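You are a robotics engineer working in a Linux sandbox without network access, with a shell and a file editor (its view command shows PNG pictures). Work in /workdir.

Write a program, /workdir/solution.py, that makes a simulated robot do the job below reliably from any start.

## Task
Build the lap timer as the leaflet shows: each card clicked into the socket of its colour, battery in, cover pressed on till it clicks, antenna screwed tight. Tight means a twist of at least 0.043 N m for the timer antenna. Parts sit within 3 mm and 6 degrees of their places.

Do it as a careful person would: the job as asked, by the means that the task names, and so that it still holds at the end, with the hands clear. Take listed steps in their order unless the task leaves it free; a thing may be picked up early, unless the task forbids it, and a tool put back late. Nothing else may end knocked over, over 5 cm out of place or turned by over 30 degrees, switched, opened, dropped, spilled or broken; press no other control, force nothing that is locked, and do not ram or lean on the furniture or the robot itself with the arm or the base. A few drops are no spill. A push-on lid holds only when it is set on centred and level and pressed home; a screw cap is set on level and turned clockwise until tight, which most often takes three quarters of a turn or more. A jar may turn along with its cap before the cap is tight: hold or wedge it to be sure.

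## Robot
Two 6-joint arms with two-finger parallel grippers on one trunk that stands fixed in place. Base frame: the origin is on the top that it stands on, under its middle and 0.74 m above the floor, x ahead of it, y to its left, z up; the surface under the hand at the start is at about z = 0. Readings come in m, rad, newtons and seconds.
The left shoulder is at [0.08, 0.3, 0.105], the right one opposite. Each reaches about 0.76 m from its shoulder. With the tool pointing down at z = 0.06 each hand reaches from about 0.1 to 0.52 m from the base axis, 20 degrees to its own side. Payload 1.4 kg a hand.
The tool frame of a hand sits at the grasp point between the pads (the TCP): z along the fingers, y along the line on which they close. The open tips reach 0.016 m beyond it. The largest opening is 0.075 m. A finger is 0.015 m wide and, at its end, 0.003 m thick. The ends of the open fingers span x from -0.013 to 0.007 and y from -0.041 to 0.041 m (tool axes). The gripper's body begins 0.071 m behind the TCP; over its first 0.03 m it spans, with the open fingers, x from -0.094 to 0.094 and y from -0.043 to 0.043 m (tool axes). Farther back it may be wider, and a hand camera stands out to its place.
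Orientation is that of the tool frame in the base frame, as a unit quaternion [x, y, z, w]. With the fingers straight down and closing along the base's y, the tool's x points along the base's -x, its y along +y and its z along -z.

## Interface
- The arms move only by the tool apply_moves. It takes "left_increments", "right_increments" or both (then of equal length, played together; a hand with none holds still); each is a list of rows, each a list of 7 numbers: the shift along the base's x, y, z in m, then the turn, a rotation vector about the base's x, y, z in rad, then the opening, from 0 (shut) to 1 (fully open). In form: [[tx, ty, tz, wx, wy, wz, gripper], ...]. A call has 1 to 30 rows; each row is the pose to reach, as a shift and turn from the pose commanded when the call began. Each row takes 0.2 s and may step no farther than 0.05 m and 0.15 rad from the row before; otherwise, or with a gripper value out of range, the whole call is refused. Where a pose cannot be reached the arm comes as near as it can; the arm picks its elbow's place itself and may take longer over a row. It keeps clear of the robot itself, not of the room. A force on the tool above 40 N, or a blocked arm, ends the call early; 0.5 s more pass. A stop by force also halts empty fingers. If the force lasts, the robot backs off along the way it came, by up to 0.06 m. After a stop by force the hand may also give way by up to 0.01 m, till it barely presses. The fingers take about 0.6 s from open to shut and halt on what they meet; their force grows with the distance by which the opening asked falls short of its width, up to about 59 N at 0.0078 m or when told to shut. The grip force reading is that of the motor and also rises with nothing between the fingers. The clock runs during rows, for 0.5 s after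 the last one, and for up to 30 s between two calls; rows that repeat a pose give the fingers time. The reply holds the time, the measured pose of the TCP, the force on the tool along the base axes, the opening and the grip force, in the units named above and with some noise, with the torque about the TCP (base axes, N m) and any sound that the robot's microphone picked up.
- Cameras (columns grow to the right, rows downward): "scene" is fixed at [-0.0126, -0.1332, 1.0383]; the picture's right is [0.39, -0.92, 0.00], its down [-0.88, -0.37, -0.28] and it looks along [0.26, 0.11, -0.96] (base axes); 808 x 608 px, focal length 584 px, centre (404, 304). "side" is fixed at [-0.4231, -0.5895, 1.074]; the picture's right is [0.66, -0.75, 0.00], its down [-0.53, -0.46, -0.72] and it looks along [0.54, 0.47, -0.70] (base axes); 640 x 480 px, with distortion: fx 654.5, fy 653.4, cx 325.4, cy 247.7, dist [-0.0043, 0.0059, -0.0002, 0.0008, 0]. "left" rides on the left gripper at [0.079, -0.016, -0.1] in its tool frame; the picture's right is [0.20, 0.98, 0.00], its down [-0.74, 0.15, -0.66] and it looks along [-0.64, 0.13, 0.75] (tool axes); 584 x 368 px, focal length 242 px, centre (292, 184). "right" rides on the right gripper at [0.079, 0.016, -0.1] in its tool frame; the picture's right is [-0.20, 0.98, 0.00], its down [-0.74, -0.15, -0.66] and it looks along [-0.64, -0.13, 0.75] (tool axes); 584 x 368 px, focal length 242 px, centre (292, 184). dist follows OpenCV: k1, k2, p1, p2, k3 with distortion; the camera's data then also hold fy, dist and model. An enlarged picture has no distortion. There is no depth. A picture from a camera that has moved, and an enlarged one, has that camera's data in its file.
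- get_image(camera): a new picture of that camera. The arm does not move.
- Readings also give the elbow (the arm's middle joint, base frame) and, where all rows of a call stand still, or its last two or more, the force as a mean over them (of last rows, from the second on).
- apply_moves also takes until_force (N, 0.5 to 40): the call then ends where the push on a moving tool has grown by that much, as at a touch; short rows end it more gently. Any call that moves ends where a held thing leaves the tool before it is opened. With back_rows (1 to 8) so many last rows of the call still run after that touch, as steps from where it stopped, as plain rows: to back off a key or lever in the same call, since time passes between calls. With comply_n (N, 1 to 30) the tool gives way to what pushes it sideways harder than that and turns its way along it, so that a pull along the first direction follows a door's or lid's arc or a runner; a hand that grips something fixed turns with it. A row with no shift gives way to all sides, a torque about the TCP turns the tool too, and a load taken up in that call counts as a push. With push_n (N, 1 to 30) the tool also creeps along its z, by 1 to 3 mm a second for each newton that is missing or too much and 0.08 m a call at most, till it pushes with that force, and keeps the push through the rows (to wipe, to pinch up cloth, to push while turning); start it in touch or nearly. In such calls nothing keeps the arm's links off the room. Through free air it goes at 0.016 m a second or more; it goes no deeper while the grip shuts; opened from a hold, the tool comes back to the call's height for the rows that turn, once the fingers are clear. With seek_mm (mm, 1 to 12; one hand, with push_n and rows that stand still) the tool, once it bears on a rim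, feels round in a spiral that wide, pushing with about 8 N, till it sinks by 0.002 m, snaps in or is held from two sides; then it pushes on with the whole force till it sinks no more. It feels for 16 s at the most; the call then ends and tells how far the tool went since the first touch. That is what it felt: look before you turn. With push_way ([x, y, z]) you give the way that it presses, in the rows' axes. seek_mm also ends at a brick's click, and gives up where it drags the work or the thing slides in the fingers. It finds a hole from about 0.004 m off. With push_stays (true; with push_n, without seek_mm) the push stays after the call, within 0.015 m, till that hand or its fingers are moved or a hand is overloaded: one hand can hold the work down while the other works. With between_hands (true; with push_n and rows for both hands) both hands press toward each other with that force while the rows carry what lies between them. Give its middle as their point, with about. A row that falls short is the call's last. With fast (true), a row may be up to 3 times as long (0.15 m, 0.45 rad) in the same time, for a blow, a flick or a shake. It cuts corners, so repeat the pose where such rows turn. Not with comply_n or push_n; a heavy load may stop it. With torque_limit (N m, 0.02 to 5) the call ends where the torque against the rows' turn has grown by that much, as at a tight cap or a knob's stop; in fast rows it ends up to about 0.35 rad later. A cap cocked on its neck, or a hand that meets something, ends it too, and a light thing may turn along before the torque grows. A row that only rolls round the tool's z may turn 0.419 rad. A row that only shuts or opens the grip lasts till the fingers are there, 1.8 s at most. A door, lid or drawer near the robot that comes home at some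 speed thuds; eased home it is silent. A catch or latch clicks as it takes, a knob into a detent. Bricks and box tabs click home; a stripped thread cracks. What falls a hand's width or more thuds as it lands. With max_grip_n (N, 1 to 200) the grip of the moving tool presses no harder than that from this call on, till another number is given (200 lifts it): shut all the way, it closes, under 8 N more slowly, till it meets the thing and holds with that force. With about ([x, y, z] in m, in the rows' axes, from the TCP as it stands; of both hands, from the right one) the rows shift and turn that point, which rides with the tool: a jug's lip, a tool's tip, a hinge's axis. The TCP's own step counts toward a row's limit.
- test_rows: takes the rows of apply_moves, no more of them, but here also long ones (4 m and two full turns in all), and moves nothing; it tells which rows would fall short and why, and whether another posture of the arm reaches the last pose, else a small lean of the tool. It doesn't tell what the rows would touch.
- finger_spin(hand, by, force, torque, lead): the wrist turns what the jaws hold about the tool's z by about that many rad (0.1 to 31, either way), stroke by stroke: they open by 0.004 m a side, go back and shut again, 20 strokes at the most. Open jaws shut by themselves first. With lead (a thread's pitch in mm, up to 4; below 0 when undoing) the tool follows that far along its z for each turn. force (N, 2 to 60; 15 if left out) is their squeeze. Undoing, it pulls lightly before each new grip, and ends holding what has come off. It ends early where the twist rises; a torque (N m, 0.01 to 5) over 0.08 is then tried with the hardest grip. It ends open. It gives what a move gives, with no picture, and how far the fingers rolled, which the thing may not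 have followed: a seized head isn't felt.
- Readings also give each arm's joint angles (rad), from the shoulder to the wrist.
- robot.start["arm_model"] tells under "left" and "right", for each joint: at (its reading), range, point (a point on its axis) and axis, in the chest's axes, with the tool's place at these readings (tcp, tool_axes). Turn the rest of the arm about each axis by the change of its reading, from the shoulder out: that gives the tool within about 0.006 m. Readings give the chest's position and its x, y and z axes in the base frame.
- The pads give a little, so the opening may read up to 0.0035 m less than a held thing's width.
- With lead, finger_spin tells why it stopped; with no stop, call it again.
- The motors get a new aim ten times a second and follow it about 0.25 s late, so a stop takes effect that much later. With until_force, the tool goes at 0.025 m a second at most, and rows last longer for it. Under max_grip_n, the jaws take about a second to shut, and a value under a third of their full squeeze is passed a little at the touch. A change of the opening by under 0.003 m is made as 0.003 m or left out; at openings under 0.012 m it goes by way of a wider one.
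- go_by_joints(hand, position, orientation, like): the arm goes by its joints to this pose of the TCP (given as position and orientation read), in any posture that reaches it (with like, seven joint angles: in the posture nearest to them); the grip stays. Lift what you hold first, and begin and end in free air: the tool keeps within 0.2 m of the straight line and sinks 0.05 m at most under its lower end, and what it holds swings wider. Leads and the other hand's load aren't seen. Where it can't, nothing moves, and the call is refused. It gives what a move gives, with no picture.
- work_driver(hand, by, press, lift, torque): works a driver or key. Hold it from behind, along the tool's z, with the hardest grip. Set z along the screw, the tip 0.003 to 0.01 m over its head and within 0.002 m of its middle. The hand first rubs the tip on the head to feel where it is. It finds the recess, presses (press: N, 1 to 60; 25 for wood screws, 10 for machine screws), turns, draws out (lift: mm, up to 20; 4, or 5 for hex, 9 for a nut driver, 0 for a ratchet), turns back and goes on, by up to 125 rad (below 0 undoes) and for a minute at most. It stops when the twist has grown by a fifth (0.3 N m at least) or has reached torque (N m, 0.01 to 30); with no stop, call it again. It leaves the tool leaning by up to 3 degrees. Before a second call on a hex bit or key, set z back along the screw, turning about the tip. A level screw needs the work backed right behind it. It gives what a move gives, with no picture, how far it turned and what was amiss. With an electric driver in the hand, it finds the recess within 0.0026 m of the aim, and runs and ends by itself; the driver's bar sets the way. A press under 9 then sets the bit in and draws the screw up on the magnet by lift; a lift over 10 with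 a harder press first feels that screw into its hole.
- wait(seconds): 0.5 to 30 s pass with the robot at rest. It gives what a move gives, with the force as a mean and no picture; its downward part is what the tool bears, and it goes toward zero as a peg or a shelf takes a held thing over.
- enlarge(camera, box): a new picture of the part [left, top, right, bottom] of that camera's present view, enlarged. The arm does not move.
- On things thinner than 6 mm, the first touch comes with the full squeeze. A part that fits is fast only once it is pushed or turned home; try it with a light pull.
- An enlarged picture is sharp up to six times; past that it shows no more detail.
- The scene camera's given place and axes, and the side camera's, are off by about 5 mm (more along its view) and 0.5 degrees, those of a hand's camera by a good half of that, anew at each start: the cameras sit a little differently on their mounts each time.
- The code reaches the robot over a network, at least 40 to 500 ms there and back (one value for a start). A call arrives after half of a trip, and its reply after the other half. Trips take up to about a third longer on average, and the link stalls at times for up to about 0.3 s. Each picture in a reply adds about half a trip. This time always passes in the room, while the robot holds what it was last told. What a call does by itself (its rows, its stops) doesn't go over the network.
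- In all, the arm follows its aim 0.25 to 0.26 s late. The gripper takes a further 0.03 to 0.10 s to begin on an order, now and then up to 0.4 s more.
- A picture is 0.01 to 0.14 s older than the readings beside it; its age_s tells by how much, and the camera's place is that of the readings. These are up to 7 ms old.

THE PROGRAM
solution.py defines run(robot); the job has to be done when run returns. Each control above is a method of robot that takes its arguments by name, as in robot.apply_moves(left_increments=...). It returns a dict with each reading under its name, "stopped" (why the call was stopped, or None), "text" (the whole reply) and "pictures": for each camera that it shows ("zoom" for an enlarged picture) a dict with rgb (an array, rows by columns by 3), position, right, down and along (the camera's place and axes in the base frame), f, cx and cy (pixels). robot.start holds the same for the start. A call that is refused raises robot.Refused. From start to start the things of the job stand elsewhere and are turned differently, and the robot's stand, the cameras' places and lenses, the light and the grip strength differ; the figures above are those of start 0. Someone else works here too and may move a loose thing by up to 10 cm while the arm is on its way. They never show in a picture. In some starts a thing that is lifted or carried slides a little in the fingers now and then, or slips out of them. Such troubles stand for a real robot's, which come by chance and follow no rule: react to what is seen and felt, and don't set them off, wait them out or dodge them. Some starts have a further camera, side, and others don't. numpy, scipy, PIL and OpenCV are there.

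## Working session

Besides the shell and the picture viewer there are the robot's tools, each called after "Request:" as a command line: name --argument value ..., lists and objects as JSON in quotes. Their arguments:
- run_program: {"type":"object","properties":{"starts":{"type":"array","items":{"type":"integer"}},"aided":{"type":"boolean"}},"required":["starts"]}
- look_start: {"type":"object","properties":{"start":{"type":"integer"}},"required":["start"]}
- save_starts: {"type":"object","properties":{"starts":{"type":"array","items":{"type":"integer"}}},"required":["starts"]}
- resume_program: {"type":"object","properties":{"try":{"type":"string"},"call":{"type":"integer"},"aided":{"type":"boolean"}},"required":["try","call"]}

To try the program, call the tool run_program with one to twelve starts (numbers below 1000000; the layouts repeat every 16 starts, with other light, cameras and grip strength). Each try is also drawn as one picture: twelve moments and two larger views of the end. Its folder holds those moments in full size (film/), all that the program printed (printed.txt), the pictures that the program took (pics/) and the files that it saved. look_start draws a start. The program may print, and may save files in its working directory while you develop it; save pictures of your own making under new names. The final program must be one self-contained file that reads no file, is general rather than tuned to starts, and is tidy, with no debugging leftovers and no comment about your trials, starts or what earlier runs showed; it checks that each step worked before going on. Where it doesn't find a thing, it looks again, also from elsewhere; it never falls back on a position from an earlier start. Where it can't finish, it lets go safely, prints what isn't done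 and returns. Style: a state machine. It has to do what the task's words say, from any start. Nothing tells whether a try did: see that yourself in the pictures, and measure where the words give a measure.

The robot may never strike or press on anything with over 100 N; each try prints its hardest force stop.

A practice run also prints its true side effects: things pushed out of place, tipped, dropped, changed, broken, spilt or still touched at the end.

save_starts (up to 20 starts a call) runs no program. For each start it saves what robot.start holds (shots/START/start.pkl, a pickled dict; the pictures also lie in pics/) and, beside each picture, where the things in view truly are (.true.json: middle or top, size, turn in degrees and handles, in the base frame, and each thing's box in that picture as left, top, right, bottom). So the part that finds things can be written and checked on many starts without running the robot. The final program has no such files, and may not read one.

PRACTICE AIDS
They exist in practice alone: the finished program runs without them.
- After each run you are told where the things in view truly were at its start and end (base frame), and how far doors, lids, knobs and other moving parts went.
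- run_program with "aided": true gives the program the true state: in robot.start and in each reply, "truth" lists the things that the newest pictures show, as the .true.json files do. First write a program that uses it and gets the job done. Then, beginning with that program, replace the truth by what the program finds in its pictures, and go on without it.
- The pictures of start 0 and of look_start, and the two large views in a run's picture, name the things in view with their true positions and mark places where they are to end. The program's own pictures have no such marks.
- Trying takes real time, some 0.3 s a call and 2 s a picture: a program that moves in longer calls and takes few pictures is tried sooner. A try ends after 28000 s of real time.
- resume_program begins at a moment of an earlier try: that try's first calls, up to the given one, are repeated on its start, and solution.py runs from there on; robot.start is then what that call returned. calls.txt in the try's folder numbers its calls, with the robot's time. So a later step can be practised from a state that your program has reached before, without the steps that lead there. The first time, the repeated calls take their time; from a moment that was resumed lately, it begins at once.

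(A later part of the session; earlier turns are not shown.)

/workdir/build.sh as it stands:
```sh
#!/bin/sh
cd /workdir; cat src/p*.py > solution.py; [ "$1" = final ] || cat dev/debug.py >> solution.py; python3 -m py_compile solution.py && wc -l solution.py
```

Request:
run_program --starts '[19,32,33,34,36,37,38,39,41,43,45,47]'

```text
start 19: the program ran to its end; ended at 1461 s after 636 calls; force stops 0; side effects: none; picture: runs/026_start19/film.png
truly, at the start (base frame, m): timer battery middle [0.143, -0.039, 0.011], turned 80.0 degrees; red receiver card middle [0.354, 0.147, 0.006], turned 87.0 degrees; yellow receiver card middle [0.254, 0.461, 0.006], turned 6.0 degrees; green receiver card middle [0.344, 0.224, 0.012], turned 3.0 degrees; blue receiver card middle [0.044, 0.17, 0.006], turned 171.0 degrees; white controller card middle [0.381, 0.486, 0.006], turned 156.0 degrees; timer cover middle [0.322, 0.076, 0.019], turned -6.0 degrees; timer antenna middle [0.372, 0.397, 0.045], turned -89.0 degrees; card holder middle [0.374, 0.301, 0.007], turned -89.0 degrees; black thumb nut middle [0.275, -0.32, 0.11], turned -90.0 degrees; propeller guard middle [0.275, -0.238, 0.111], turned -90.0 degrees; black thumb nut middle [0.275, -0.156, 0.11], turned -90.0 degrees; thrust rig leaflet middle [0.574, -0.37, 0.133], turned -90.0 degrees; lap timer leaflet middle [0.574, 0.2, 0.133], turned -90.0 degrees; scrap tray middle [0.34, -0.56, 0.015], turned -90.0 degrees; green test propeller middle [0.222, -0.545, 0.023], turned -90.0 degrees
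truly, at the end (base frame, m): timer battery middle [0.246, 0.216, 0.024], turned 90.0 degrees; red receiver card middle [0.245, 0.358, 0.032], turned -90.0 degrees; yellow receiver card middle [0.245, 0.332, 0.032], turned 90.0 degrees; green receiver card middle [0.245, 0.306, 0.032], turned 90.0 degrees; blue receiver card middle [0.044, 0.17, 0.006], turned 171.0 degrees; white controller card middle [0.245, 0.254, 0.032], turned -90.0 degrees; timer cover middle [0.245, 0.282, 0.038], turned -90.0 degrees; timer antenna middle [0.245, 0.401, 0.063], turned -163.0 degrees; black thumb nut middle [0.275, -0.32, 0.11], turned -90.0 degrees; green test propeller middle [0.222, -0.545, 0.023], turned -90.0 degrees; propeller peg middle [0.222, -0.545, 0.013], turned -90.0 degrees; propeller guard middle [0.275, -0.238, 0.111], turned -90.0 degrees; scrap tray middle [0.34, -0.56, 0.015], turned -90.0 degrees; card holder middle [0.373, 0.301, 0.007], turned -89.0 degrees; black thumb nut middle [0.275, -0.156, 0.11], turned -90.0 degrees; thrust rig leaflet middle [0.574, -0.37, 0.133], turned -90.0 degrees
Trying again, as the yellow card slipped from the left hand.
Trying again, as the green card slipped from the left hand.
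Trying again, as no hand can get at the blue card.
Trying again, as no hand can get at the blue card.
Trying again, as no hand can get at the blue card.
Trying again, as no hand can get at the blue card.
Trying again, as no hand can get at the blue card.
Trying again, as no hand can get at the blue card.
Trying again, as no hand can get at the blue card.
Trying again, as no hand can get at the blue card.
Trying again, as no hand can get at the blue card.
Trying again, as no hand can get at the blue card.
Not fitted: blue card, white card, battery, cover, antenna.
Trying again, as the white card slipped from the right hand.
Trying again, as the battery slipped from the left hand.
Trying again, as the antenna slipped from the left hand.
The lap timer is built.

start 32: the program ran to its end; ended at 1489 s after 709 calls; force stops 1, the hardest at 40 N; side effects: none; picture: runs/026_start32/film.png
truly, at the start (base frame, m): timer battery middle [0.121, -0.086, 0.011], turned -23.0 degrees; red receiver card middle [0.483, 0.148, 0.006], turned 73.0 degrees; yellow receiver card middle [0.321, -0.065, 0.006], turned -164.0 degrees; green receiver card middle [0.352, 0.17, 0.006], turned -78.0 degrees; blue receiver card middle [0.416, 0.297, 0.006], turned -104.0 degrees; white controller card middle [0.258, -0.033, 0.006], turned -81.0 degrees; timer cover middle [0.426, -0.189, 0.019], turned 151.0 degrees; timer antenna middle [0.412, 0.232, 0.045], turned -90.0 degrees; black thumb nut middle [0.325, -0.306, 0.11], turned -90.0 degrees; propeller guard middle [0.325, -0.388, 0.111], turned -90.0 degrees; spinner nut middle [0.325, -0.388, 0.086], turned -90.0 degrees; broken red propeller middle [0.334, -0.382, 0.071], turned -145.0 degrees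; card holder middle [0.412, 0.136, 0.007], turned -90.0 degrees; lap timer leaflet middle [0.628, 0.122, 0.133], turned -91.0 degrees; thrust rig leaflet middle [0.624, -0.52, 0.133], turned -90.0 degrees; scrap tray middle [0.39, -0.71, 0.015], turned -90.0 degrees
truly, at the end (base frame, m): timer battery middle [0.295, 0.066, 0.024], turned 89.0 degrees; red receiver card middle [0.295, 0.208, 0.032], turned -91.0 degrees; yellow receiver card middle [0.295, 0.182, 0.032], turned -90.0 degrees; green receiver card middle [0.295, 0.156, 0.032], turned -90.0 degrees; blue receiver card middle [0.295, 0.13, 0.032], turned -90.0 degrees; white controller card middle [0.295, 0.104, 0.032], turned -90.0 degrees; timer cover middle [0.295, 0.132, 0.037], turned -90.0 degrees; timer antenna middle [0.295, 0.251, 0.063], turned 145.0 degrees; black thumb nut middle [0.325, -0.47, 0.11], turned -90.0 degrees; propeller guard middle [0.325, -0.388, 0.111], turned -90.0 degrees; spinner nut middle [0.325, -0.388, 0.086], turned -90.0 degrees; broken red propeller middle [0.334, -0.382, 0.071], turned -145.0 degrees; black thumb nut middle [0.325, -0.306, 0.11], turned -90.0 degrees; green test propeller middle [0.272, -0.695, 0.023], turned -90.0 degrees; propeller peg middle [0.272, -0.695, 0.013], turned -90.0 degrees; scrap tray middle [0.39, -0.71, 0.015], turned -90.0 degrees
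Trying again, as the yellow card slipped from the left hand.
Trying again, as the left hand is blocked.
Trying again, as the blue card slipped from the left hand.
Trying again, as the cover slipped from the right hand.
Trying again, as the antenna slipped from the left hand.
Trying again, as the antenna slipped from the left hand.
The lap timer is built.

start 33: the program ran to its end; ended at 2135 s after 903 calls; force stops 0; side effects: none; picture: runs/026_start33/film.png
truly, at the start (base frame, m): timer battery middle [0.118, -0.034, 0.011], turned -147.0 degrees; red receiver card middle [0.261, -0.032, 0.006], turned -121.0 degrees; yellow receiver card middle [0.261, 0.324, 0.006], turned -47.0 degrees; green receiver card middle [0.392, -0.07, 0.006], turned 77.0 degrees; blue receiver card middle [0.244, -0.094, 0.006], turned 176.0 degrees; white controller card middle [0.247, 0.063, 0.009], turned 0.0 degrees; timer cover middle [0.355, -0.215, 0.019], turned 78.0 degrees; timer antenna middle [0.325, 0.235, 0.045], turned -94.0 degrees; black thumb nut middle [0.225, -0.306, 0.11], turned -90.0 degrees; propeller guard middle [0.225, -0.388, 0.111], turned -90.0 degrees; broken red propeller middle [0.234, -0.382, 0.071], turned -145.0 degrees; card holder middle [0.319, 0.139, 0.007], turned -94.0 degrees; black thumb nut middle [0.225, -0.47, 0.11], turned -90.0 degrees; thrust rig leaflet middle [0.524, -0.52, 0.133], turned -90.0 degrees; lap timer leaflet middle [0.524, 0.05, 0.133], turned -90.0 degrees; scrap tray middle [0.29, -0.71, 0.015], turned -90.0 degrees
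truly, at the end (base frame, m): timer battery middle [0.195, 0.066, 0.024], turned 90.0 degrees; red receiver card middle [0.195, 0.208, 0.032], turned -90.0 degrees; yellow receiver card middle [0.195, 0.182, 0.032], turned 89.0 degrees; green receiver card middle [0.195, 0.156, 0.032], turned 90.0 degrees; blue receiver card middle [0.195, 0.13, 0.032], turned -90.0 degrees; white controller card middle [0.195, 0.104, 0.032], turned -90.0 degrees; timer cover middle [0.195, 0.132, 0.037], turned 90.0 degrees; timer antenna middle [0.195, 0.251, 0.063], turned 171.0 degrees; lap timer leaflet middle [0.524, 0.05, 0.133], turned -90.0 degrees; card holder middle [0.319, 0.14, 0.007], turned -94.0 degrees; black thumb nut middle [0.225, -0.306, 0.11], turned -90.0 degrees; propeller guard middle [0.225, -0.388, 0.111], turned -90.0 degrees; spinner nut middle [0.225, -0.388, 0.086], turned -90.0 degrees; broken red propeller middle [0.234, -0.382, 0.071], turned -145.0 degrees
Trying again, as the red card slipped from the right hand.
Trying again, as the yellow card slipped from the left hand.
Trying again, as the green card slipped from the right hand.
Trying again, as the blue card slipped from the right hand.
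Trying again, as the white card slipped from the left hand.
Trying again, as the battery slipped from the left hand.
Trying again, as the cover slipped from the right hand.
Trying again, as the antenna is not in sight.
WATCHDOG

start 34: the program ran to its end; ended at 2008 s after 825 calls; force stops 0; side effects: none; picture: runs/026_start34/film.png
truly, at the start (base frame, m): timer battery middle [0.294, 0.026, 0.011], turned 1.0 degrees; red receiver card middle [0.132, -0.012, 0.006], turned 40.0 degrees; yellow receiver card middle [0.24, 0.145, 0.01], turned 0.0 degrees; green receiver card middle [0.268, 0.457, 0.006], turned -44.0 degrees; blue receiver card middle [0.255, 0.203, 0.008], turned -22.0 degrees; white controller card middle [0.377, 0.343, 0.006], turned -65.0 degrees; timer cover middle [0.097, -0.131, 0.019], turned -13.0 degrees; timer antenna middle [0.312, 0.332, 0.045], turned -90.0 degrees; card holder middle [0.312, 0.236, 0.007], turned -90.0 degrees; propeller guard middle [0.225, -0.288, 0.11], turned -90.0 degrees; spinner nut middle [0.225, -0.288, 0.086], turned -90.0 degrees; broken red propeller middle [0.234, -0.282, 0.071], turned -145.0 degrees; thrust rig leaflet middle [0.524, -0.42, 0.133], turned -90.0 degrees; lap timer leaflet middle [0.521, 0.157, 0.133], turned -90.0 degrees; black thumb nut middle [0.225, -0.37, 0.11], turned -90.0 degrees; black thumb nut middle [0.225, -0.206, 0.11], turned -90.0 degrees
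truly, at the end (base frame, m): timer battery middle [0.195, 0.165, 0.024], turned -90.0 degrees; red receiver card middle [0.195, 0.308, 0.032], turned 90.0 degrees; yellow receiver card middle [0.195, 0.282, 0.032], turned -90.0 degrees; green receiver card middle [0.195, 0.256, 0.032], turned 90.0 degrees; blue receiver card middle [0.195, 0.23, 0.032], turned -90.0 degrees; white controller card middle [0.195, 0.204, 0.032], turned 90.0 degrees; timer cover middle [0.195, 0.232, 0.037], turned 90.0 degrees; timer antenna middle [0.322, 0.29, 0.017], turned -137.0 degrees; black thumb nut middle [0.225, -0.206, 0.11], turned -90.0 degrees; propeller guard middle [0.225, -0.288, 0.11], turned -90.0 degrees; spinner nut middle [0.225, -0.288, 0.086], turned -90.0 degrees; broken red propeller middle [0.234, -0.282, 0.071], turned -145.0 degrees; black thumb nut middle [0.225, -0.37, 0.11], turned -90.0 degrees; card holder middle [0.312, 0.236, 0.007], turned -90.0 degrees; lap timer leaflet middle [0.521, 0.157, 0.133], turned -90.0 degrees; thrust rig leaflet middle [0.524, -0.42, 0.133], turned -90.0 degrees
Trying again, as the red card slipped from the right hand.
Trying again, as the red card did not go home.
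Trying again, as the green card slipped from the left hand.
Trying again, as the white card slipped from the left hand.
Trying again, as the cover slipped from the left hand.
Trying again, as the antenna is not in sight.
Trying again, as the antenna is not in sight.
WATCHDOG

start 36: the program ran to its end; ended at 2050 s after 770 calls; force stops 0; side effects: none; picture: runs/026_start36/film.png
truly, at the start (base frame, m): timer battery middle [0.164, 0.064, 0.011], turned 97.0 degrees; red receiver card middle [0.15, -0.002, 0.006], turned -23.0 degrees; yellow receiver card middle [0.442, -0.291, 0.006], turned -69.0 degrees; green receiver card middle [0.364, -0.118, 0.006], turned -153.0 degrees; blue receiver card middle [0.114, -0.147, 0.006], turned 47.0 degrees; white controller card middle [0.368, 0.007, 0.006], turned 105.0 degrees; timer cover middle [0.415, -0.19, 0.019], turned -3.0 degrees; timer antenna middle [0.417, 0.259, 0.045], turned -94.0 degrees; black thumb nut middle [0.325, -0.306, 0.11], turned -90.0 degrees; propeller guard middle [0.325, -0.388, 0.111], turned -90.0 degrees; spinner nut middle [0.325, -0.388, 0.086], turned -90.0 degrees; broken red propeller middle [0.334, -0.382, 0.071], turned -145.0 degrees; card holder middle [0.411, 0.164, 0.007], turned -94.0 degrees; black thumb nut middle [0.325, -0.47, 0.11], turned -90.0 degrees; lap timer leaflet middle [0.579, 0.101, 0.133], turned -85.0 degrees; thrust rig leaflet middle [0.624, -0.52, 0.133], turned -90.0 degrees
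truly, at the end (base frame, m): timer battery middle [0.295, 0.065, 0.024], turned 90.0 degrees; red receiver card middle [0.295, 0.208, 0.032], turned -90.0 degrees; yellow receiver card middle [0.295, 0.182, 0.032], turned -90.0 degrees; blue receiver card middle [0.295, 0.13, 0.032], turned -90.0 degrees; white controller card middle [0.295, 0.104, 0.032], turned -90.0 degrees; timer cover middle [0.295, 0.132, 0.037], turned -90.0 degrees; timer antenna middle [0.417, 0.259, 0.045], turned -93.0 degrees; black thumb nut middle [0.325, -0.47, 0.11], turned -90.0 degrees; propeller guard middle [0.325, -0.388, 0.111], turned -90.0 degrees; spinner nut middle [0.325, -0.388, 0.086], turned -90.0 degrees; broken red propeller middle [0.334, -0.382, 0.071], turned -145.0 degrees; black thumb nut middle [0.325, -0.306, 0.11], turned -90.0 degrees; green test propeller middle [0.272, -0.695, 0.023], turned -90.0 degrees; propeller peg middle [0.272, -0.695, 0.013], turned -90.0 degrees; scrap tray middle [0.39, -0.71, 0.015], turned -90.0 degrees; card holder middle [0.411, 0.164, 0.007], turned -93.0 degrees
Trying again, as the yellow card slipped from the left hand.
Trying again, as the green card slipped from the right hand.
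Trying again, as the blue card slipped from the right hand.
Trying again, as the white card slipped from the right hand.
Trying again, as the battery slipped from the left hand.
Trying again, as the cover slipped from the right hand.
Trying again, as the antenna slipped from the left hand.
WATCHDOG

start 37: the program ran to its end; ended at 1318 s after 721 calls; force stops 0; side effects: none; picture: runs/026_start37/film.png
truly, at the start (base frame, m): timer battery middle [0.026, -0.106, 0.011], turned -39.0 degrees; red receiver card middle [0.271, 0.001, 0.006], turned -128.0 degrees; yellow receiver card middle [0.383, 0.092, 0.006], turned 80.0 degrees; green receiver card middle [0.238, 0.303, 0.006], turned -106.0 degrees; blue receiver card middle [0.269, 0.13, 0.008], turned -174.0 degrees; white controller card middle [0.341, -0.033, 0.006], turned 67.0 degrees; timer cover middle [0.214, -0.136, 0.019], turned 129.0 degrees; timer antenna middle [0.296, 0.227, 0.045], turned -84.0 degrees; black thumb nut middle [0.225, -0.306, 0.11], turned -90.0 degrees; propeller guard middle [0.225, -0.388, 0.111], turned -90.0 degrees; broken red propeller middle [0.234, -0.382, 0.071], turned -145.0 degrees; spinner nut middle [0.225, -0.388, 0.086], turned -90.0 degrees; card holder middle [0.306, 0.131, 0.007], turned -84.0 degrees; black thumb nut middle [0.225, -0.47, 0.11], turned -90.0 degrees; thrust rig leaflet middle [0.524, -0.52, 0.133], turned -90.0 degrees; lap timer leaflet middle [0.524, 0.05, 0.133], turned -90.0 degrees
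truly, at the end (base frame, m): timer battery middle [0.195, 0.066, 0.024], turned 89.0 degrees; red receiver card middle [0.195, 0.208, 0.032], turned 90.0 degrees; yellow receiver card middle [0.195, 0.182, 0.032], turned -90.0 degrees; green receiver card middle [0.195, 0.156, 0.032], turned -90.0 degrees; blue receiver card middle [0.195, 0.13, 0.032], turned -90.0 degrees; white controller card middle [0.195, 0.104, 0.032], turned -90.0 degrees; timer cover middle [0.195, 0.132, 0.037], turned 90.0 degrees; timer antenna middle [0.195, 0.251, 0.063], turned -74.0 degrees; black thumb nut middle [0.225, -0.47, 0.11], turned -90.0 degrees; propeller guard middle [0.225, -0.388, 0.111], turned -90.0 degrees; spinner nut middle [0.225, -0.388, 0.086], turned -90.0 degrees; broken red propeller middle [0.234, -0.382, 0.071], turned -145.0 degrees; black thumb nut middle [0.225, -0.306, 0.11], turned -90.0 degrees; green test propeller middle [0.172, -0.695, 0.023], turned -90.0 degrees; propeller peg middle [0.172, -0.695, 0.013], turned -90.0 degrees; thrust rig leaflet middle [0.524, -0.52, 0.133], turned -90.0 degrees
Trying again, as the red card is not seen in the hand.
Trying again, as the red card is not seen in the hand.
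Trying again, as the red card is not seen in the hand.
Trying again, as the red card slipped from the left hand.
Trying again, as the yellow card slipped from the left hand.
Trying again, as the blue card slipped from the left hand.
Trying again, as the battery slipped from the right hand.
Trying again, as the cover slipped from the left hand.
The lap timer is built.

start 38: the program ran to its end; ended at 1423 s after 724 calls; force stops 0; side effects: none; picture: runs/026_start38/film.png
truly, at the start (base frame, m): timer battery middle [0.121, -0.177, 0.011], turned 25.0 degrees; red receiver card middle [0.16, 0.091, 0.006], turned -106.0 degrees; yellow receiver card middle [0.488, -0.033, 0.006], turned 43.0 degrees; green receiver card middle [0.48, 0.236, 0.006], turned -8.0 degrees; blue receiver card middle [0.481, 0.055, 0.006], turned 134.0 degrees; white controller card middle [0.36, 0.289, 0.006], turned -86.0 degrees; timer cover middle [0.418, -0.165, 0.019], turned -131.0 degrees; timer antenna middle [0.412, 0.232, 0.045], turned -90.0 degrees; black thumb nut middle [0.325, -0.306, 0.11], turned -90.0 degrees; propeller guard middle [0.325, -0.388, 0.111], turned -90.0 degrees; spinner nut middle [0.325, -0.388, 0.086], turned -90.0 degrees; broken red propeller middle [0.334, -0.382, 0.071], turned -145.0 degrees; card holder middle [0.412, 0.136, 0.007], turned -90.0 degrees; thrust rig leaflet middle [0.624, -0.52, 0.133], turned -90.0 degrees; lap timer leaflet middle [0.628, 0.048, 0.133], turned -89.0 degrees; scrap tray middle [0.39, -0.71, 0.015], turned -90.0 degrees
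truly, at the end (base frame, m): timer battery middle [0.295, 0.066, 0.024], turned 89.0 degrees; red receiver card middle [0.295, 0.208, 0.032], turned -90.0 degrees; yellow receiver card middle [0.295, 0.182, 0.032], turned -90.0 degrees; green receiver card middle [0.295, 0.156, 0.032], turned 90.0 degrees; blue receiver card middle [0.295, 0.13, 0.032], turned -90.0 degrees; white controller card middle [0.295, 0.104, 0.032], turned -90.0 degrees; timer cover middle [0.295, 0.132, 0.037], turned -90.0 degrees; timer antenna middle [0.295, 0.251, 0.063], turned 58.0 degrees; black thumb nut middle [0.325, -0.47, 0.11], turned -90.0 degrees; propeller guard middle [0.325, -0.388, 0.111], turned -90.0 degrees; spinner nut middle [0.325, -0.388, 0.086], turned -90.0 degrees; broken red propeller middle [0.334, -0.382, 0.071], turned -145.0 degrees; black thumb nut middle [0.325, -0.306, 0.11], turned -90.0 degrees; green test propeller middle [0.272, -0.695, 0.023], turned -90.0 degrees; propeller peg middle [0.272, -0.695, 0.013], turned -90.0 degrees; scrap tray middle [0.39, -0.71, 0.015], turned -90.0 degrees
Trying again, as the red card slipped from the left hand.
Trying again, as the yellow card slipped from the right hand.
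Trying again, as the green card slipped from the left hand.
Trying again, as the blue card slipped from the right hand.
Trying again, as the white card slipped from the right hand.
Trying again, as the battery slipped from the right hand.
Trying again, as the cover slipped from the right hand.
Trying again, as the antenna slipped from the left hand.
The lap timer is built.

start 39: the program ran to its end; ended at 2217 s after 1018 calls; force stops 6, the hardest at 49 N; side effects: none; picture: runs/026_start39/film.png
truly, at the start (base frame, m): timer battery middle [0.114, 0.003, 0.011], turned 45.0 degrees; red receiver card middle [0.271, -0.011, 0.006], turned -53.0 degrees; yellow receiver card middle [0.427, 0.144, 0.006], turned -67.0 degrees; green receiver card middle [0.191, 0.308, 0.008], turned 169.0 degrees; blue receiver card middle [0.398, -0.007, 0.006], turned -65.0 degrees; white controller card middle [0.394, 0.057, 0.006], turned 178.0 degrees; timer cover middle [0.238, 0.095, 0.019], turned -7.0 degrees; timer antenna middle [0.344, 0.393, 0.045], turned -72.0 degrees; card holder middle [0.374, 0.301, 0.007], turned -72.0 degrees; black thumb nut middle [0.275, -0.32, 0.11], turned -90.0 degrees; propeller guard middle [0.275, -0.238, 0.111], turned -90.0 degrees; black thumb nut middle [0.275, -0.156, 0.11], turned -90.0 degrees; thrust rig leaflet middle [0.574, -0.37, 0.133], turned -90.0 degrees; lap timer leaflet middle [0.572, 0.158, 0.133], turned -93.0 degrees; scrap tray middle [0.34, -0.56, 0.015], turned -90.0 degrees
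truly, at the end (base frame, m): timer battery middle [0.245, 0.215, 0.025], turned -88.0 degrees; red receiver card middle [0.245, 0.358, 0.032], turned -90.0 degrees; yellow receiver card middle [0.245, 0.332, 0.032], turned -90.0 degrees; green receiver card middle [0.183, -0.092, 0.006], turned 27.0 degrees; blue receiver card middle [0.245, 0.281, 0.032], turned -90.0 degrees; white controller card middle [0.245, 0.254, 0.032], turned -90.0 degrees; timer cover middle [0.211, 0.078, 0.019], turned -24.0 degrees; timer antenna middle [0.344, 0.393, 0.045], turned -72.0 degrees; propeller guard middle [0.275, -0.238, 0.111], turned -90.0 degrees; black thumb nut middle [0.275, -0.156, 0.11], turned -82.0 degrees; spinner nut middle [0.275, -0.238, 0.086], turned -90.0 degrees; broken red propeller middle [0.284, -0.232, 0.071], turned -145.0 degrees; black thumb nut middle [0.275, -0.32, 0.11], turned -90.0 degrees; thrust rig leaflet middle [0.574, -0.37, 0.133], turned -90.0 degrees; card holder middle [0.374, 0.301, 0.007], turned -72.0 degrees; scrap tray middle [0.34, -0.56, 0.015], turned -90.0 degrees
Trying again, as the yellow card slipped from the left hand.
Trying again, as the right arm was stopped: stopped in row 11 (right hand): the force on the tool passed its limit at 40 N (the readings are from after the stop); the commanded pose is now the measured one.
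Trying again, as the right arm was stopped: stopped in row 14 (right hand): the force on the tool passed its limit at 46 N (the readings are from after the stop); the commanded pose is now the measured one.
Trying again, as the right arm was stopped: stopped in row 13 (right hand): the arm was blocked (hand on something outside); the commanded pose is now the measured one.
Trying again, as the right arm was stopped: stopped in row 14 (right hand): the force on the tool passed its limit at 49 N (the readings are from after the stop); the commanded pose is now the measured one.
Trying again, as the right arm was stopped: stopped in row 13 (right hand): the force on the tool passed its limit at 47 N (the readings are from after the stop); the commanded pose is now the measured one.
Trying again, as the right arm was stopped: stopped in row 14 (right hand): the force on the tool passed its limit at 43 N (the readings are from after the stop); the commanded pose is now the measured one.
Trying again, as the right arm was stopped: stopped in row 13 (right hand): the force on the tool passed its limit at 44 N (the readings are from after the stop); the commanded pose is now the measured one.
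Not fitted: green card, blue card, white card, battery, cover, antenna.
Trying again, as the white card slipped from the left hand.
Trying again, as the battery slipped from the left hand.
Trying again, as the battery stands on the rim of its bay.
Trying again, as the battery did not go home.
Trying again, as the battery stands on the rim of its bay.
Trying again, as the cover slipped from the left hand.
Trying again, as the right arm was stopped: stopped in row 24 (right hand): the arm was blocked (hand on something outside); the commanded pose is now the measured one.
Trying again, as the cover is not in sight.
Trying again, as the cover is not in sight.
Trying again, as the cover is not in sight.
WATCHDOG

start 41: the program ran to its end; ended at 1861 s after 538 calls; force stops 0; side effects: none; picture: runs/026_start41/film.png
truly, at the start (base frame, m): timer battery middle [0.309, -0.232, 0.011], turned 170.0 degrees; red receiver card middle [0.374, 0.144, 0.006], turned -20.0 degrees; yellow receiver card middle [0.259, -0.075, 0.006], turned 114.0 degrees; green receiver card middle [0.334, -0.093, 0.006], turned -4.0 degrees; blue receiver card middle [0.315, 0.011, 0.006], turned 159.0 degrees; white controller card middle [0.178, 0.004, 0.01], turned -90.0 degrees; timer cover middle [0.298, -0.158, 0.019], turned 0.0 degrees; timer antenna middle [0.303, 0.261, 0.045], turned -89.0 degrees; black thumb nut middle [0.225, -0.306, 0.11], turned -90.0 degrees; propeller guard middle [0.225, -0.388, 0.111], turned -90.0 degrees; broken red propeller middle [0.234, -0.382, 0.071], turned -145.0 degrees; spinner nut middle [0.225, -0.388, 0.086], turned -90.0 degrees; card holder middle [0.305, 0.165, 0.007], turned -89.0 degrees; thrust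 rig leaflet middle [0.524, -0.52, 0.133], turned -90.0 degrees; lap timer leaflet middle [0.53, 0.057, 0.133], turned -90.0 degrees; scrap tray middle [0.29, -0.71, 0.015], turned -90.0 degrees
truly, at the end (base frame, m): timer battery middle [0.309, -0.232, 0.011], turned 170.0 degrees; red receiver card middle [0.195, 0.208, 0.032], turned -91.0 degrees; yellow receiver card middle [0.198, 0.162, 0.03], turned -90.0 degrees; green receiver card middle [0.334, -0.093, 0.006], turned -4.0 degrees; blue receiver card middle [0.316, 0.01, 0.006], turned 11.0 degrees; white controller card middle [0.178, 0.004, 0.01], turned -90.0 degrees; timer cover middle [0.298, -0.158, 0.019], turned 0.0 degrees; timer antenna middle [0.303, 0.261, 0.045], turned -89.0 degrees; black thumb nut middle [0.225, -0.47, 0.11], turned -90.0 degrees; propeller guard middle [0.225, -0.388, 0.111], turned -90.0 degrees; spinner nut middle [0.225, -0.388, 0.086], turned -90.0 degrees; broken red propeller middle [0.234, -0.382, 0.071], turned -145.0 degrees; black thumb nut middle [0.225, -0.306, 0.11], turned -90.0 degrees; green test propeller middle [0.172, -0.695, 0.023], turned -90.0 degrees; propeller peg middle [0.172, -0.695, 0.013], turned -90.0 degrees; scrap tray middle [0.29, -0.71, 0.015], turned -90.0 degrees
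Trying again, as the red card slipped from the left hand.
Trying again, as the yellow card slipped from the left hand.
Trying again, as no hand can get at the yellow card.
Trying again, as no hand can get at the yellow card.
Trying again, as no hand can get at the yellow card.
Trying again, as no hand can get at the yellow card.
WATCHDOG

start 43: the program ran to its end; ended at 1797 s after 705 calls; force stops 0; side effects: none; picture: runs/026_start43/film.png
truly, at the start (base frame, m): timer battery middle [0.136, -0.029, 0.011], turned -123.0 degrees; red receiver card middle [0.299, 0.337, 0.006], turned 173.0 degrees; yellow receiver card middle [0.391, 0.299, 0.006], turned 81.0 degrees; green receiver card middle [0.323, -0.066, 0.006], turned -90.0 degrees; blue receiver card middle [0.259, 0.275, 0.006], turned -109.0 degrees; white controller card middle [0.393, 0.023, 0.006], turned -3.0 degrees; timer cover middle [0.161, -0.133, 0.019], turned -18.0 degrees; timer antenna middle [0.312, 0.232, 0.045], turned -90.0 degrees; black thumb nut middle [0.225, -0.306, 0.11], turned -90.0 degrees; propeller guard middle [0.225, -0.388, 0.111], turned -90.0 degrees; broken red propeller middle [0.234, -0.382, 0.071], turned -145.0 degrees; spinner nut middle [0.225, -0.388, 0.086], turned -90.0 degrees; card holder middle [0.312, 0.136, 0.007], turned -90.0 degrees; black thumb nut middle [0.225, -0.47, 0.11], turned -90.0 degrees; thrust rig leaflet middle [0.524, -0.52, 0.133], turned -90.0 degrees; lap timer leaflet middle [0.524, 0.05, 0.133], turned -90.0 degrees
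truly, at the end (base frame, m): timer battery middle [0.195, 0.065, 0.024], turned -90.0 degrees; red receiver card middle [0.195, 0.208, 0.032], turned -91.0 degrees; yellow receiver card middle [0.195, 0.182, 0.032], turned -89.0 degrees; green receiver card middle [0.195, 0.156, 0.032], turned -90.0 degrees; blue receiver card middle [0.195, 0.13, 0.032], turned -91.0 degrees; timer cover middle [0.195, 0.132, 0.037], turned -90.0 degrees; timer antenna middle [0.195, 0.251, 0.063], turned -90.0 degrees; black thumb nut middle [0.225, -0.47, 0.11], turned -90.0 degrees; propeller guard middle [0.225, -0.388, 0.111], turned -90.0 degrees; spinner nut middle [0.225, -0.388, 0.086], turned -90.0 degrees; broken red propeller middle [0.234, -0.382, 0.071], turned -145.0 degrees; black thumb nut middle [0.225, -0.306, 0.11], turned -90.0 degrees; green test propeller middle [0.172, -0.695, 0.023], turned -90.0 degrees; propeller peg middle [0.172, -0.695, 0.013], turned -90.0 degrees; thrust rig leaflet middle [0.524, -0.52, 0.133], turned -90.0 degrees; scrap tray middle [0.29, -0.71, 0.015], turned -90.0 degrees
Trying again, as the red card slipped from the right hand.
Trying again, as the yellow card slipped from the left hand.
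Trying again, as the blue card slipped from the right hand.
Trying again, as the white card slipped from the left hand.
Trying again, as the battery slipped from the left hand.
Trying again, as the cover slipped from the left hand.
Trying again, as the antenna slipped from the left hand.
The lap timer is built.

start 45: the program ran to its end; ended at 2142 s after 817 calls; force stops 0; side effects: none; picture: runs/026_start45/film.png
truly, at the start (base frame, m): timer battery middle [0.45, -0.06, 0.011], turned -178.0 degrees; red receiver card middle [0.455, 0.138, 0.006], turned 38.0 degrees; yellow receiver card middle [0.381, -0.025, 0.006], turned 103.0 degrees; green receiver card middle [0.445, 0.267, 0.006], turned -5.0 degrees; blue receiver card middle [0.156, -0.055, 0.006], turned -57.0 degrees; white controller card middle [0.385, 0.063, 0.006], turned 71.0 degrees; timer cover middle [0.386, -0.2, 0.019], turned -35.0 degrees; timer antenna middle [0.375, 0.356, 0.045], turned -90.0 degrees; black thumb nut middle [0.325, -0.306, 0.11], turned -90.0 degrees; card holder middle [0.375, 0.26, 0.007], turned -90.0 degrees; propeller guard middle [0.325, -0.388, 0.111], turned -90.0 degrees; spinner nut middle [0.325, -0.388, 0.086], turned -90.0 degrees; broken red propeller middle [0.334, -0.382, 0.071], turned -145.0 degrees; black thumb nut middle [0.325, -0.47, 0.11], turned -90.0 degrees; lap timer leaflet middle [0.622, 0.118, 0.133], turned -86.0 degrees; thrust rig leaflet middle [0.624, -0.52, 0.133], turned -90.0 degrees
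truly, at the end (base frame, m): timer battery middle [0.295, 0.065, 0.024], turned 89.0 degrees; red receiver card middle [0.295, 0.208, 0.032], turned -91.0 degrees; yellow receiver card middle [0.295, 0.182, 0.032], turned -90.0 degrees; green receiver card middle [0.295, 0.156, 0.032], turned -90.0 degrees; blue receiver card middle [0.295, 0.13, 0.032], turned -90.0 degrees; white controller card middle [0.295, 0.104, 0.032], turned -90.0 degrees; timer cover middle [0.295, 0.132, 0.037], turned 90.0 degrees; timer antenna middle [0.341, 0.223, 0.008], turned -21.0 degrees; black thumb nut middle [0.325, -0.306, 0.11], turned -90.0 degrees; propeller guard middle [0.325, -0.388, 0.111], turned -90.0 degrees; spinner nut middle [0.325, -0.388, 0.086], turned -90.0 degrees; broken red propeller middle [0.334, -0.382, 0.071], turned -145.0 degrees; card holder middle [0.375, 0.259, 0.007], turned -90.0 degrees; black thumb nut middle [0.325, -0.47, 0.11], turned -90.0 degrees; lap timer leaflet middle [0.622, 0.118, 0.133], turned -86.0 degrees
Trying again, as the red card slipped from the left hand.
Trying again, as the yellow card slipped from the right hand.
Trying again, as the yellow card slipped from the right hand.
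Trying again, as the green card slipped from the left hand.
Trying again, as the blue card slipped from the right hand.
Trying again, as the white card slipped from the left hand.
Trying again, as the battery slipped from the right hand.
Trying again, as the cover slipped from the right hand.
Trying again, as the antenna slipped from the left hand.
Trying again, as the antenna is not in sight.
WATCHDOG

start 47: the program ran to its end; ended at 1490 s after 727 calls; force stops 0; side effects: none; picture: runs/026_start47/film.png
truly, at the start (base frame, m): timer battery middle [0.354, 0.024, 0.011], turned -36.0 degrees; red receiver card middle [0.428, 0.123, 0.006], turned 94.0 degrees; yellow receiver card middle [0.438, 0.206, 0.006], turned 116.0 degrees; green receiver card middle [0.151, 0.193, 0.006], turned -155.0 degrees; blue receiver card middle [0.353, 0.442, 0.006], turned -144.0 degrees; white controller card middle [0.273, 0.11, 0.006], turned -72.0 degrees; timer cover middle [0.128, -0.006, 0.019], turned 85.0 degrees; timer antenna middle [0.336, 0.362, 0.045], turned -94.0 degrees; black thumb nut middle [0.275, -0.32, 0.11], turned -90.0 degrees; card holder middle [0.33, 0.266, 0.007], turned -94.0 degrees; propeller guard middle [0.275, -0.238, 0.111], turned -90.0 degrees; spinner nut middle [0.275, -0.238, 0.086], turned -90.0 degrees; broken red propeller middle [0.284, -0.232, 0.071], turned -145.0 degrees; black thumb nut middle [0.275, -0.156, 0.11], turned -90.0 degrees; thrust rig leaflet middle [0.574, -0.37, 0.133], turned -90.0 degrees; lap timer leaflet middle [0.584, 0.167, 0.133], turned -90.0 degrees
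truly, at the end (base frame, m): timer battery middle [0.245, 0.216, 0.025], turned -91.0 degrees; red receiver card middle [0.245, 0.358, 0.032], turned 90.0 degrees; yellow receiver card middle [0.245, 0.332, 0.032], turned 90.0 degrees; green receiver card middle [0.245, 0.306, 0.032], turned -90.0 degrees; blue receiver card middle [0.245, 0.28, 0.032], turned -90.0 degrees; white controller card middle [0.245, 0.255, 0.032], turned -90.0 degrees; timer cover middle [0.245, 0.282, 0.037], turned 90.0 degrees; timer antenna middle [0.245, 0.401, 0.063], turned 159.0 degrees; black thumb nut middle [0.275, -0.32, 0.11], turned -90.0 degrees; green test propeller middle [0.222, -0.545, 0.023], turned -90.0 degrees; propeller guard middle [0.275, -0.238, 0.111], turned -90.0 degrees; propeller peg middle [0.222, -0.545, 0.013], turned -90.0 degrees; spinner nut middle [0.275, -0.238, 0.086], turned -90.0 degrees; broken red propeller middle [0.284, -0.232, 0.071], turned -145.0 degrees; scrap tray middle [0.34, -0.56, 0.015], turned -90.0 degrees; black thumb nut middle [0.275, -0.156, 0.11], turned -90.0 degrees
Trying again, as the red card slipped from the left hand.
Trying again, as the right arm did not get where it should.
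Trying again, as the yellow card slipped from the left hand.
Trying again, as the green card slipped from the left hand.
Trying again, as the white card slipped from the left hand.
Trying again, as the battery slipped from the left hand.
Trying again, as the cover is not seen in the hand.
Trying again, as the antenna slipped from the left hand.
The lap timer is built.
```

```bash
cd /workdir && sed -i 's/^DROPS = .*/DROPS = 0/' dev/debug.py && ./build.sh && for n in 36 43; do echo == $n; grep -E "FORCED|GAVE|check |!!|^CHECK" runs/026_start$n/log.txt | cut -c1-150; done; echo; grep -m1 -A3 "things" runs/026_start39/log.txt | cut -c1-900
```

```text
1889 solution.py
== 36
CHECK red card call=97 t=168 real=306
   check 0.6060606060606061 [ 0.5 -0.5 -0.2  0.1 -0.9  0.2]
  FORCED DROP yellow card ALIGN [378.  61.  70.]
  !! Trouble('the yellow card slipped from the left hand')
CHECK yellow card call=194 t=330 real=535
   check 0.6050420168067226 [ 0.4  0.2 -0.1 -0.1 -0.6  0.1]
  FORCED DROP green card GRASP [ 364. -123.   29.]
  !! Trouble('the green card slipped from the right hand')
CHECK green card call=253 t=435 real=693
   check 0.5560538116591929 [ 0.5  0.2 -0.1  0.4 -0.6  0.2]
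  FORCED DROP blue card LAY_DOWN [ 154. -122.   57.]
  !! Trouble('the blue card slipped from the right hand')
CHECK blue card call=322 t=554 real=878
   check 0.8340248962655602 [ 0.4 -0.4 -0.1 -0.4 -0.5 -0.4]
  FORCED DROP white card HAND_OVER [302.   9.  71.]
  !! Trouble('the white card slipped from the right hand')
CHECK white card call=623 t=1771 real=3831
   check 0.7888446215139442 [ 0.5  0.3  0.   0.4 -1.7 -0.2]
  FORCED DROP battery GRASP [172.  64.  48.]
  !! Trouble('the battery slipped from the left hand')
CHECK battery call=672 t=1863 real=3932
   check 0.7512437810945274 [-0.2 -0.5 -0.5  0.2 -0.5 -0.5]
  FORCED DROP cover LAY_DOWN [ 390. -156.   64.]
  !! Trouble('the cover slipped from the right hand')
CHECK cover call=746 t=1981 real=4081
   check 0.8112903225806452 [-0.4  0.1 -0.2  0.5  0.2 -0.1]
  FORCED DROP antenna GRASP [428. 257.  63.]
  !! Trouble('the antenna slipped from the left hand')
== 43
  FORCED DROP red card GRASP [216. -64.  28.]
  !! Trouble('the red card slipped from the right hand')
CHECK red card call=141 t=286 real=449
   check 0.5891472868217055 [ 0.6 -0.3 -0.1  0.5 -0.4 -0.1]
  FORCED DROP yellow card LAY_DOWN [367. 274. 100.]
  !! Trouble('the yellow card slipped from the left hand')
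CHECK yellow card call=278 t=676 real=1203
   check 0.5773584905660377 [ 0.4 -0.4 -0.  -0.9 -0.5 -0.1]
  FORCED DROP green card GRASP [325. -70.   9.]
CHECK green card call=326 t=772 real=1344
   check 0.5537848605577689 [ 0.5 -0.  -0.   0.4 -0.6  0. ]
  FORCED DROP blue card GRASP [279. -45.  27.]
  !! Trouble('the blue card slipped from the right hand')
CHECK blue card call=406 t=930 real=1570
   check 0.9203187250996016 [ 0.5 -0.6  0.1  0.4 -0.2  0.3]
  FORCED DROP white card LAY_DOWN [366. -24.  51.]
  !! Trouble('the white card slipped from the left hand')
CHECK white card call=487 t=1086 real=1824
   check 0.734375 [ 0.7  0.1  0.1  0.4 -1.   0. ]
  FORCED DROP battery GRASP [138. -29.  51.]
  !! Trouble('the battery slipped from the left hand')
CHECK battery call=542 t=1203 real=2008
   check 0.75 [-0.3  0.4 -0.5  0.2 -0.4  0. ]
  FORCED DROP cover ALIGN [183. -73.  82.]
  !! Trouble('the cover slipped from the left hand')
CHECK cover call=602 t=1321 real=2204
   check 0.6744186046511628 [ 0.6 -0.1 -0.4  0.1 -0.2  0.1]
  FORCED DROP antenna ALIGN [199. 251.  92.]
  !! Trouble('the antenna slipped from the left hand')
CHECK antenna call=702 t=1790 real=2833
   check 0.5545023696682464 [ 0.7  0.1 -2.4  0.3  0.4  2.8]

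  things [('timer', [234, 282, 2, -90]), ('holder', [363, 293, 0, 108]), ('red card', [260, -17, 6, -52]), ('yellow card', [416, 139, 5, -67]), ('green card', [184, 298, 9, 167]), ('blue card', [391, -18, 7, 116]), ('white card', [389, 49, 6, 178]), ('battery', [105, -6, 11, 45]), ('cover', [235, 85, 18, 173]), ('antenna', [333, 386, 41, 1]), ('leaflet', [464, 150, 0, -3])]
CALIBRATE  call=22 t=6 real=137
      fit#19 [22, 21] other q 0.98 n 383 moved [-0.3 -0.3 -0.6 -0.2  0.2  0.1] at [-0.3 -0.3 -0.6] 0.1s
      fit#20 [23] timer q 0.70 n 469 moved [ 2.7 -2.8  5.3  0.6 -0.9 -0.6] at [251.7 291.7   7.3] 0.2s
```

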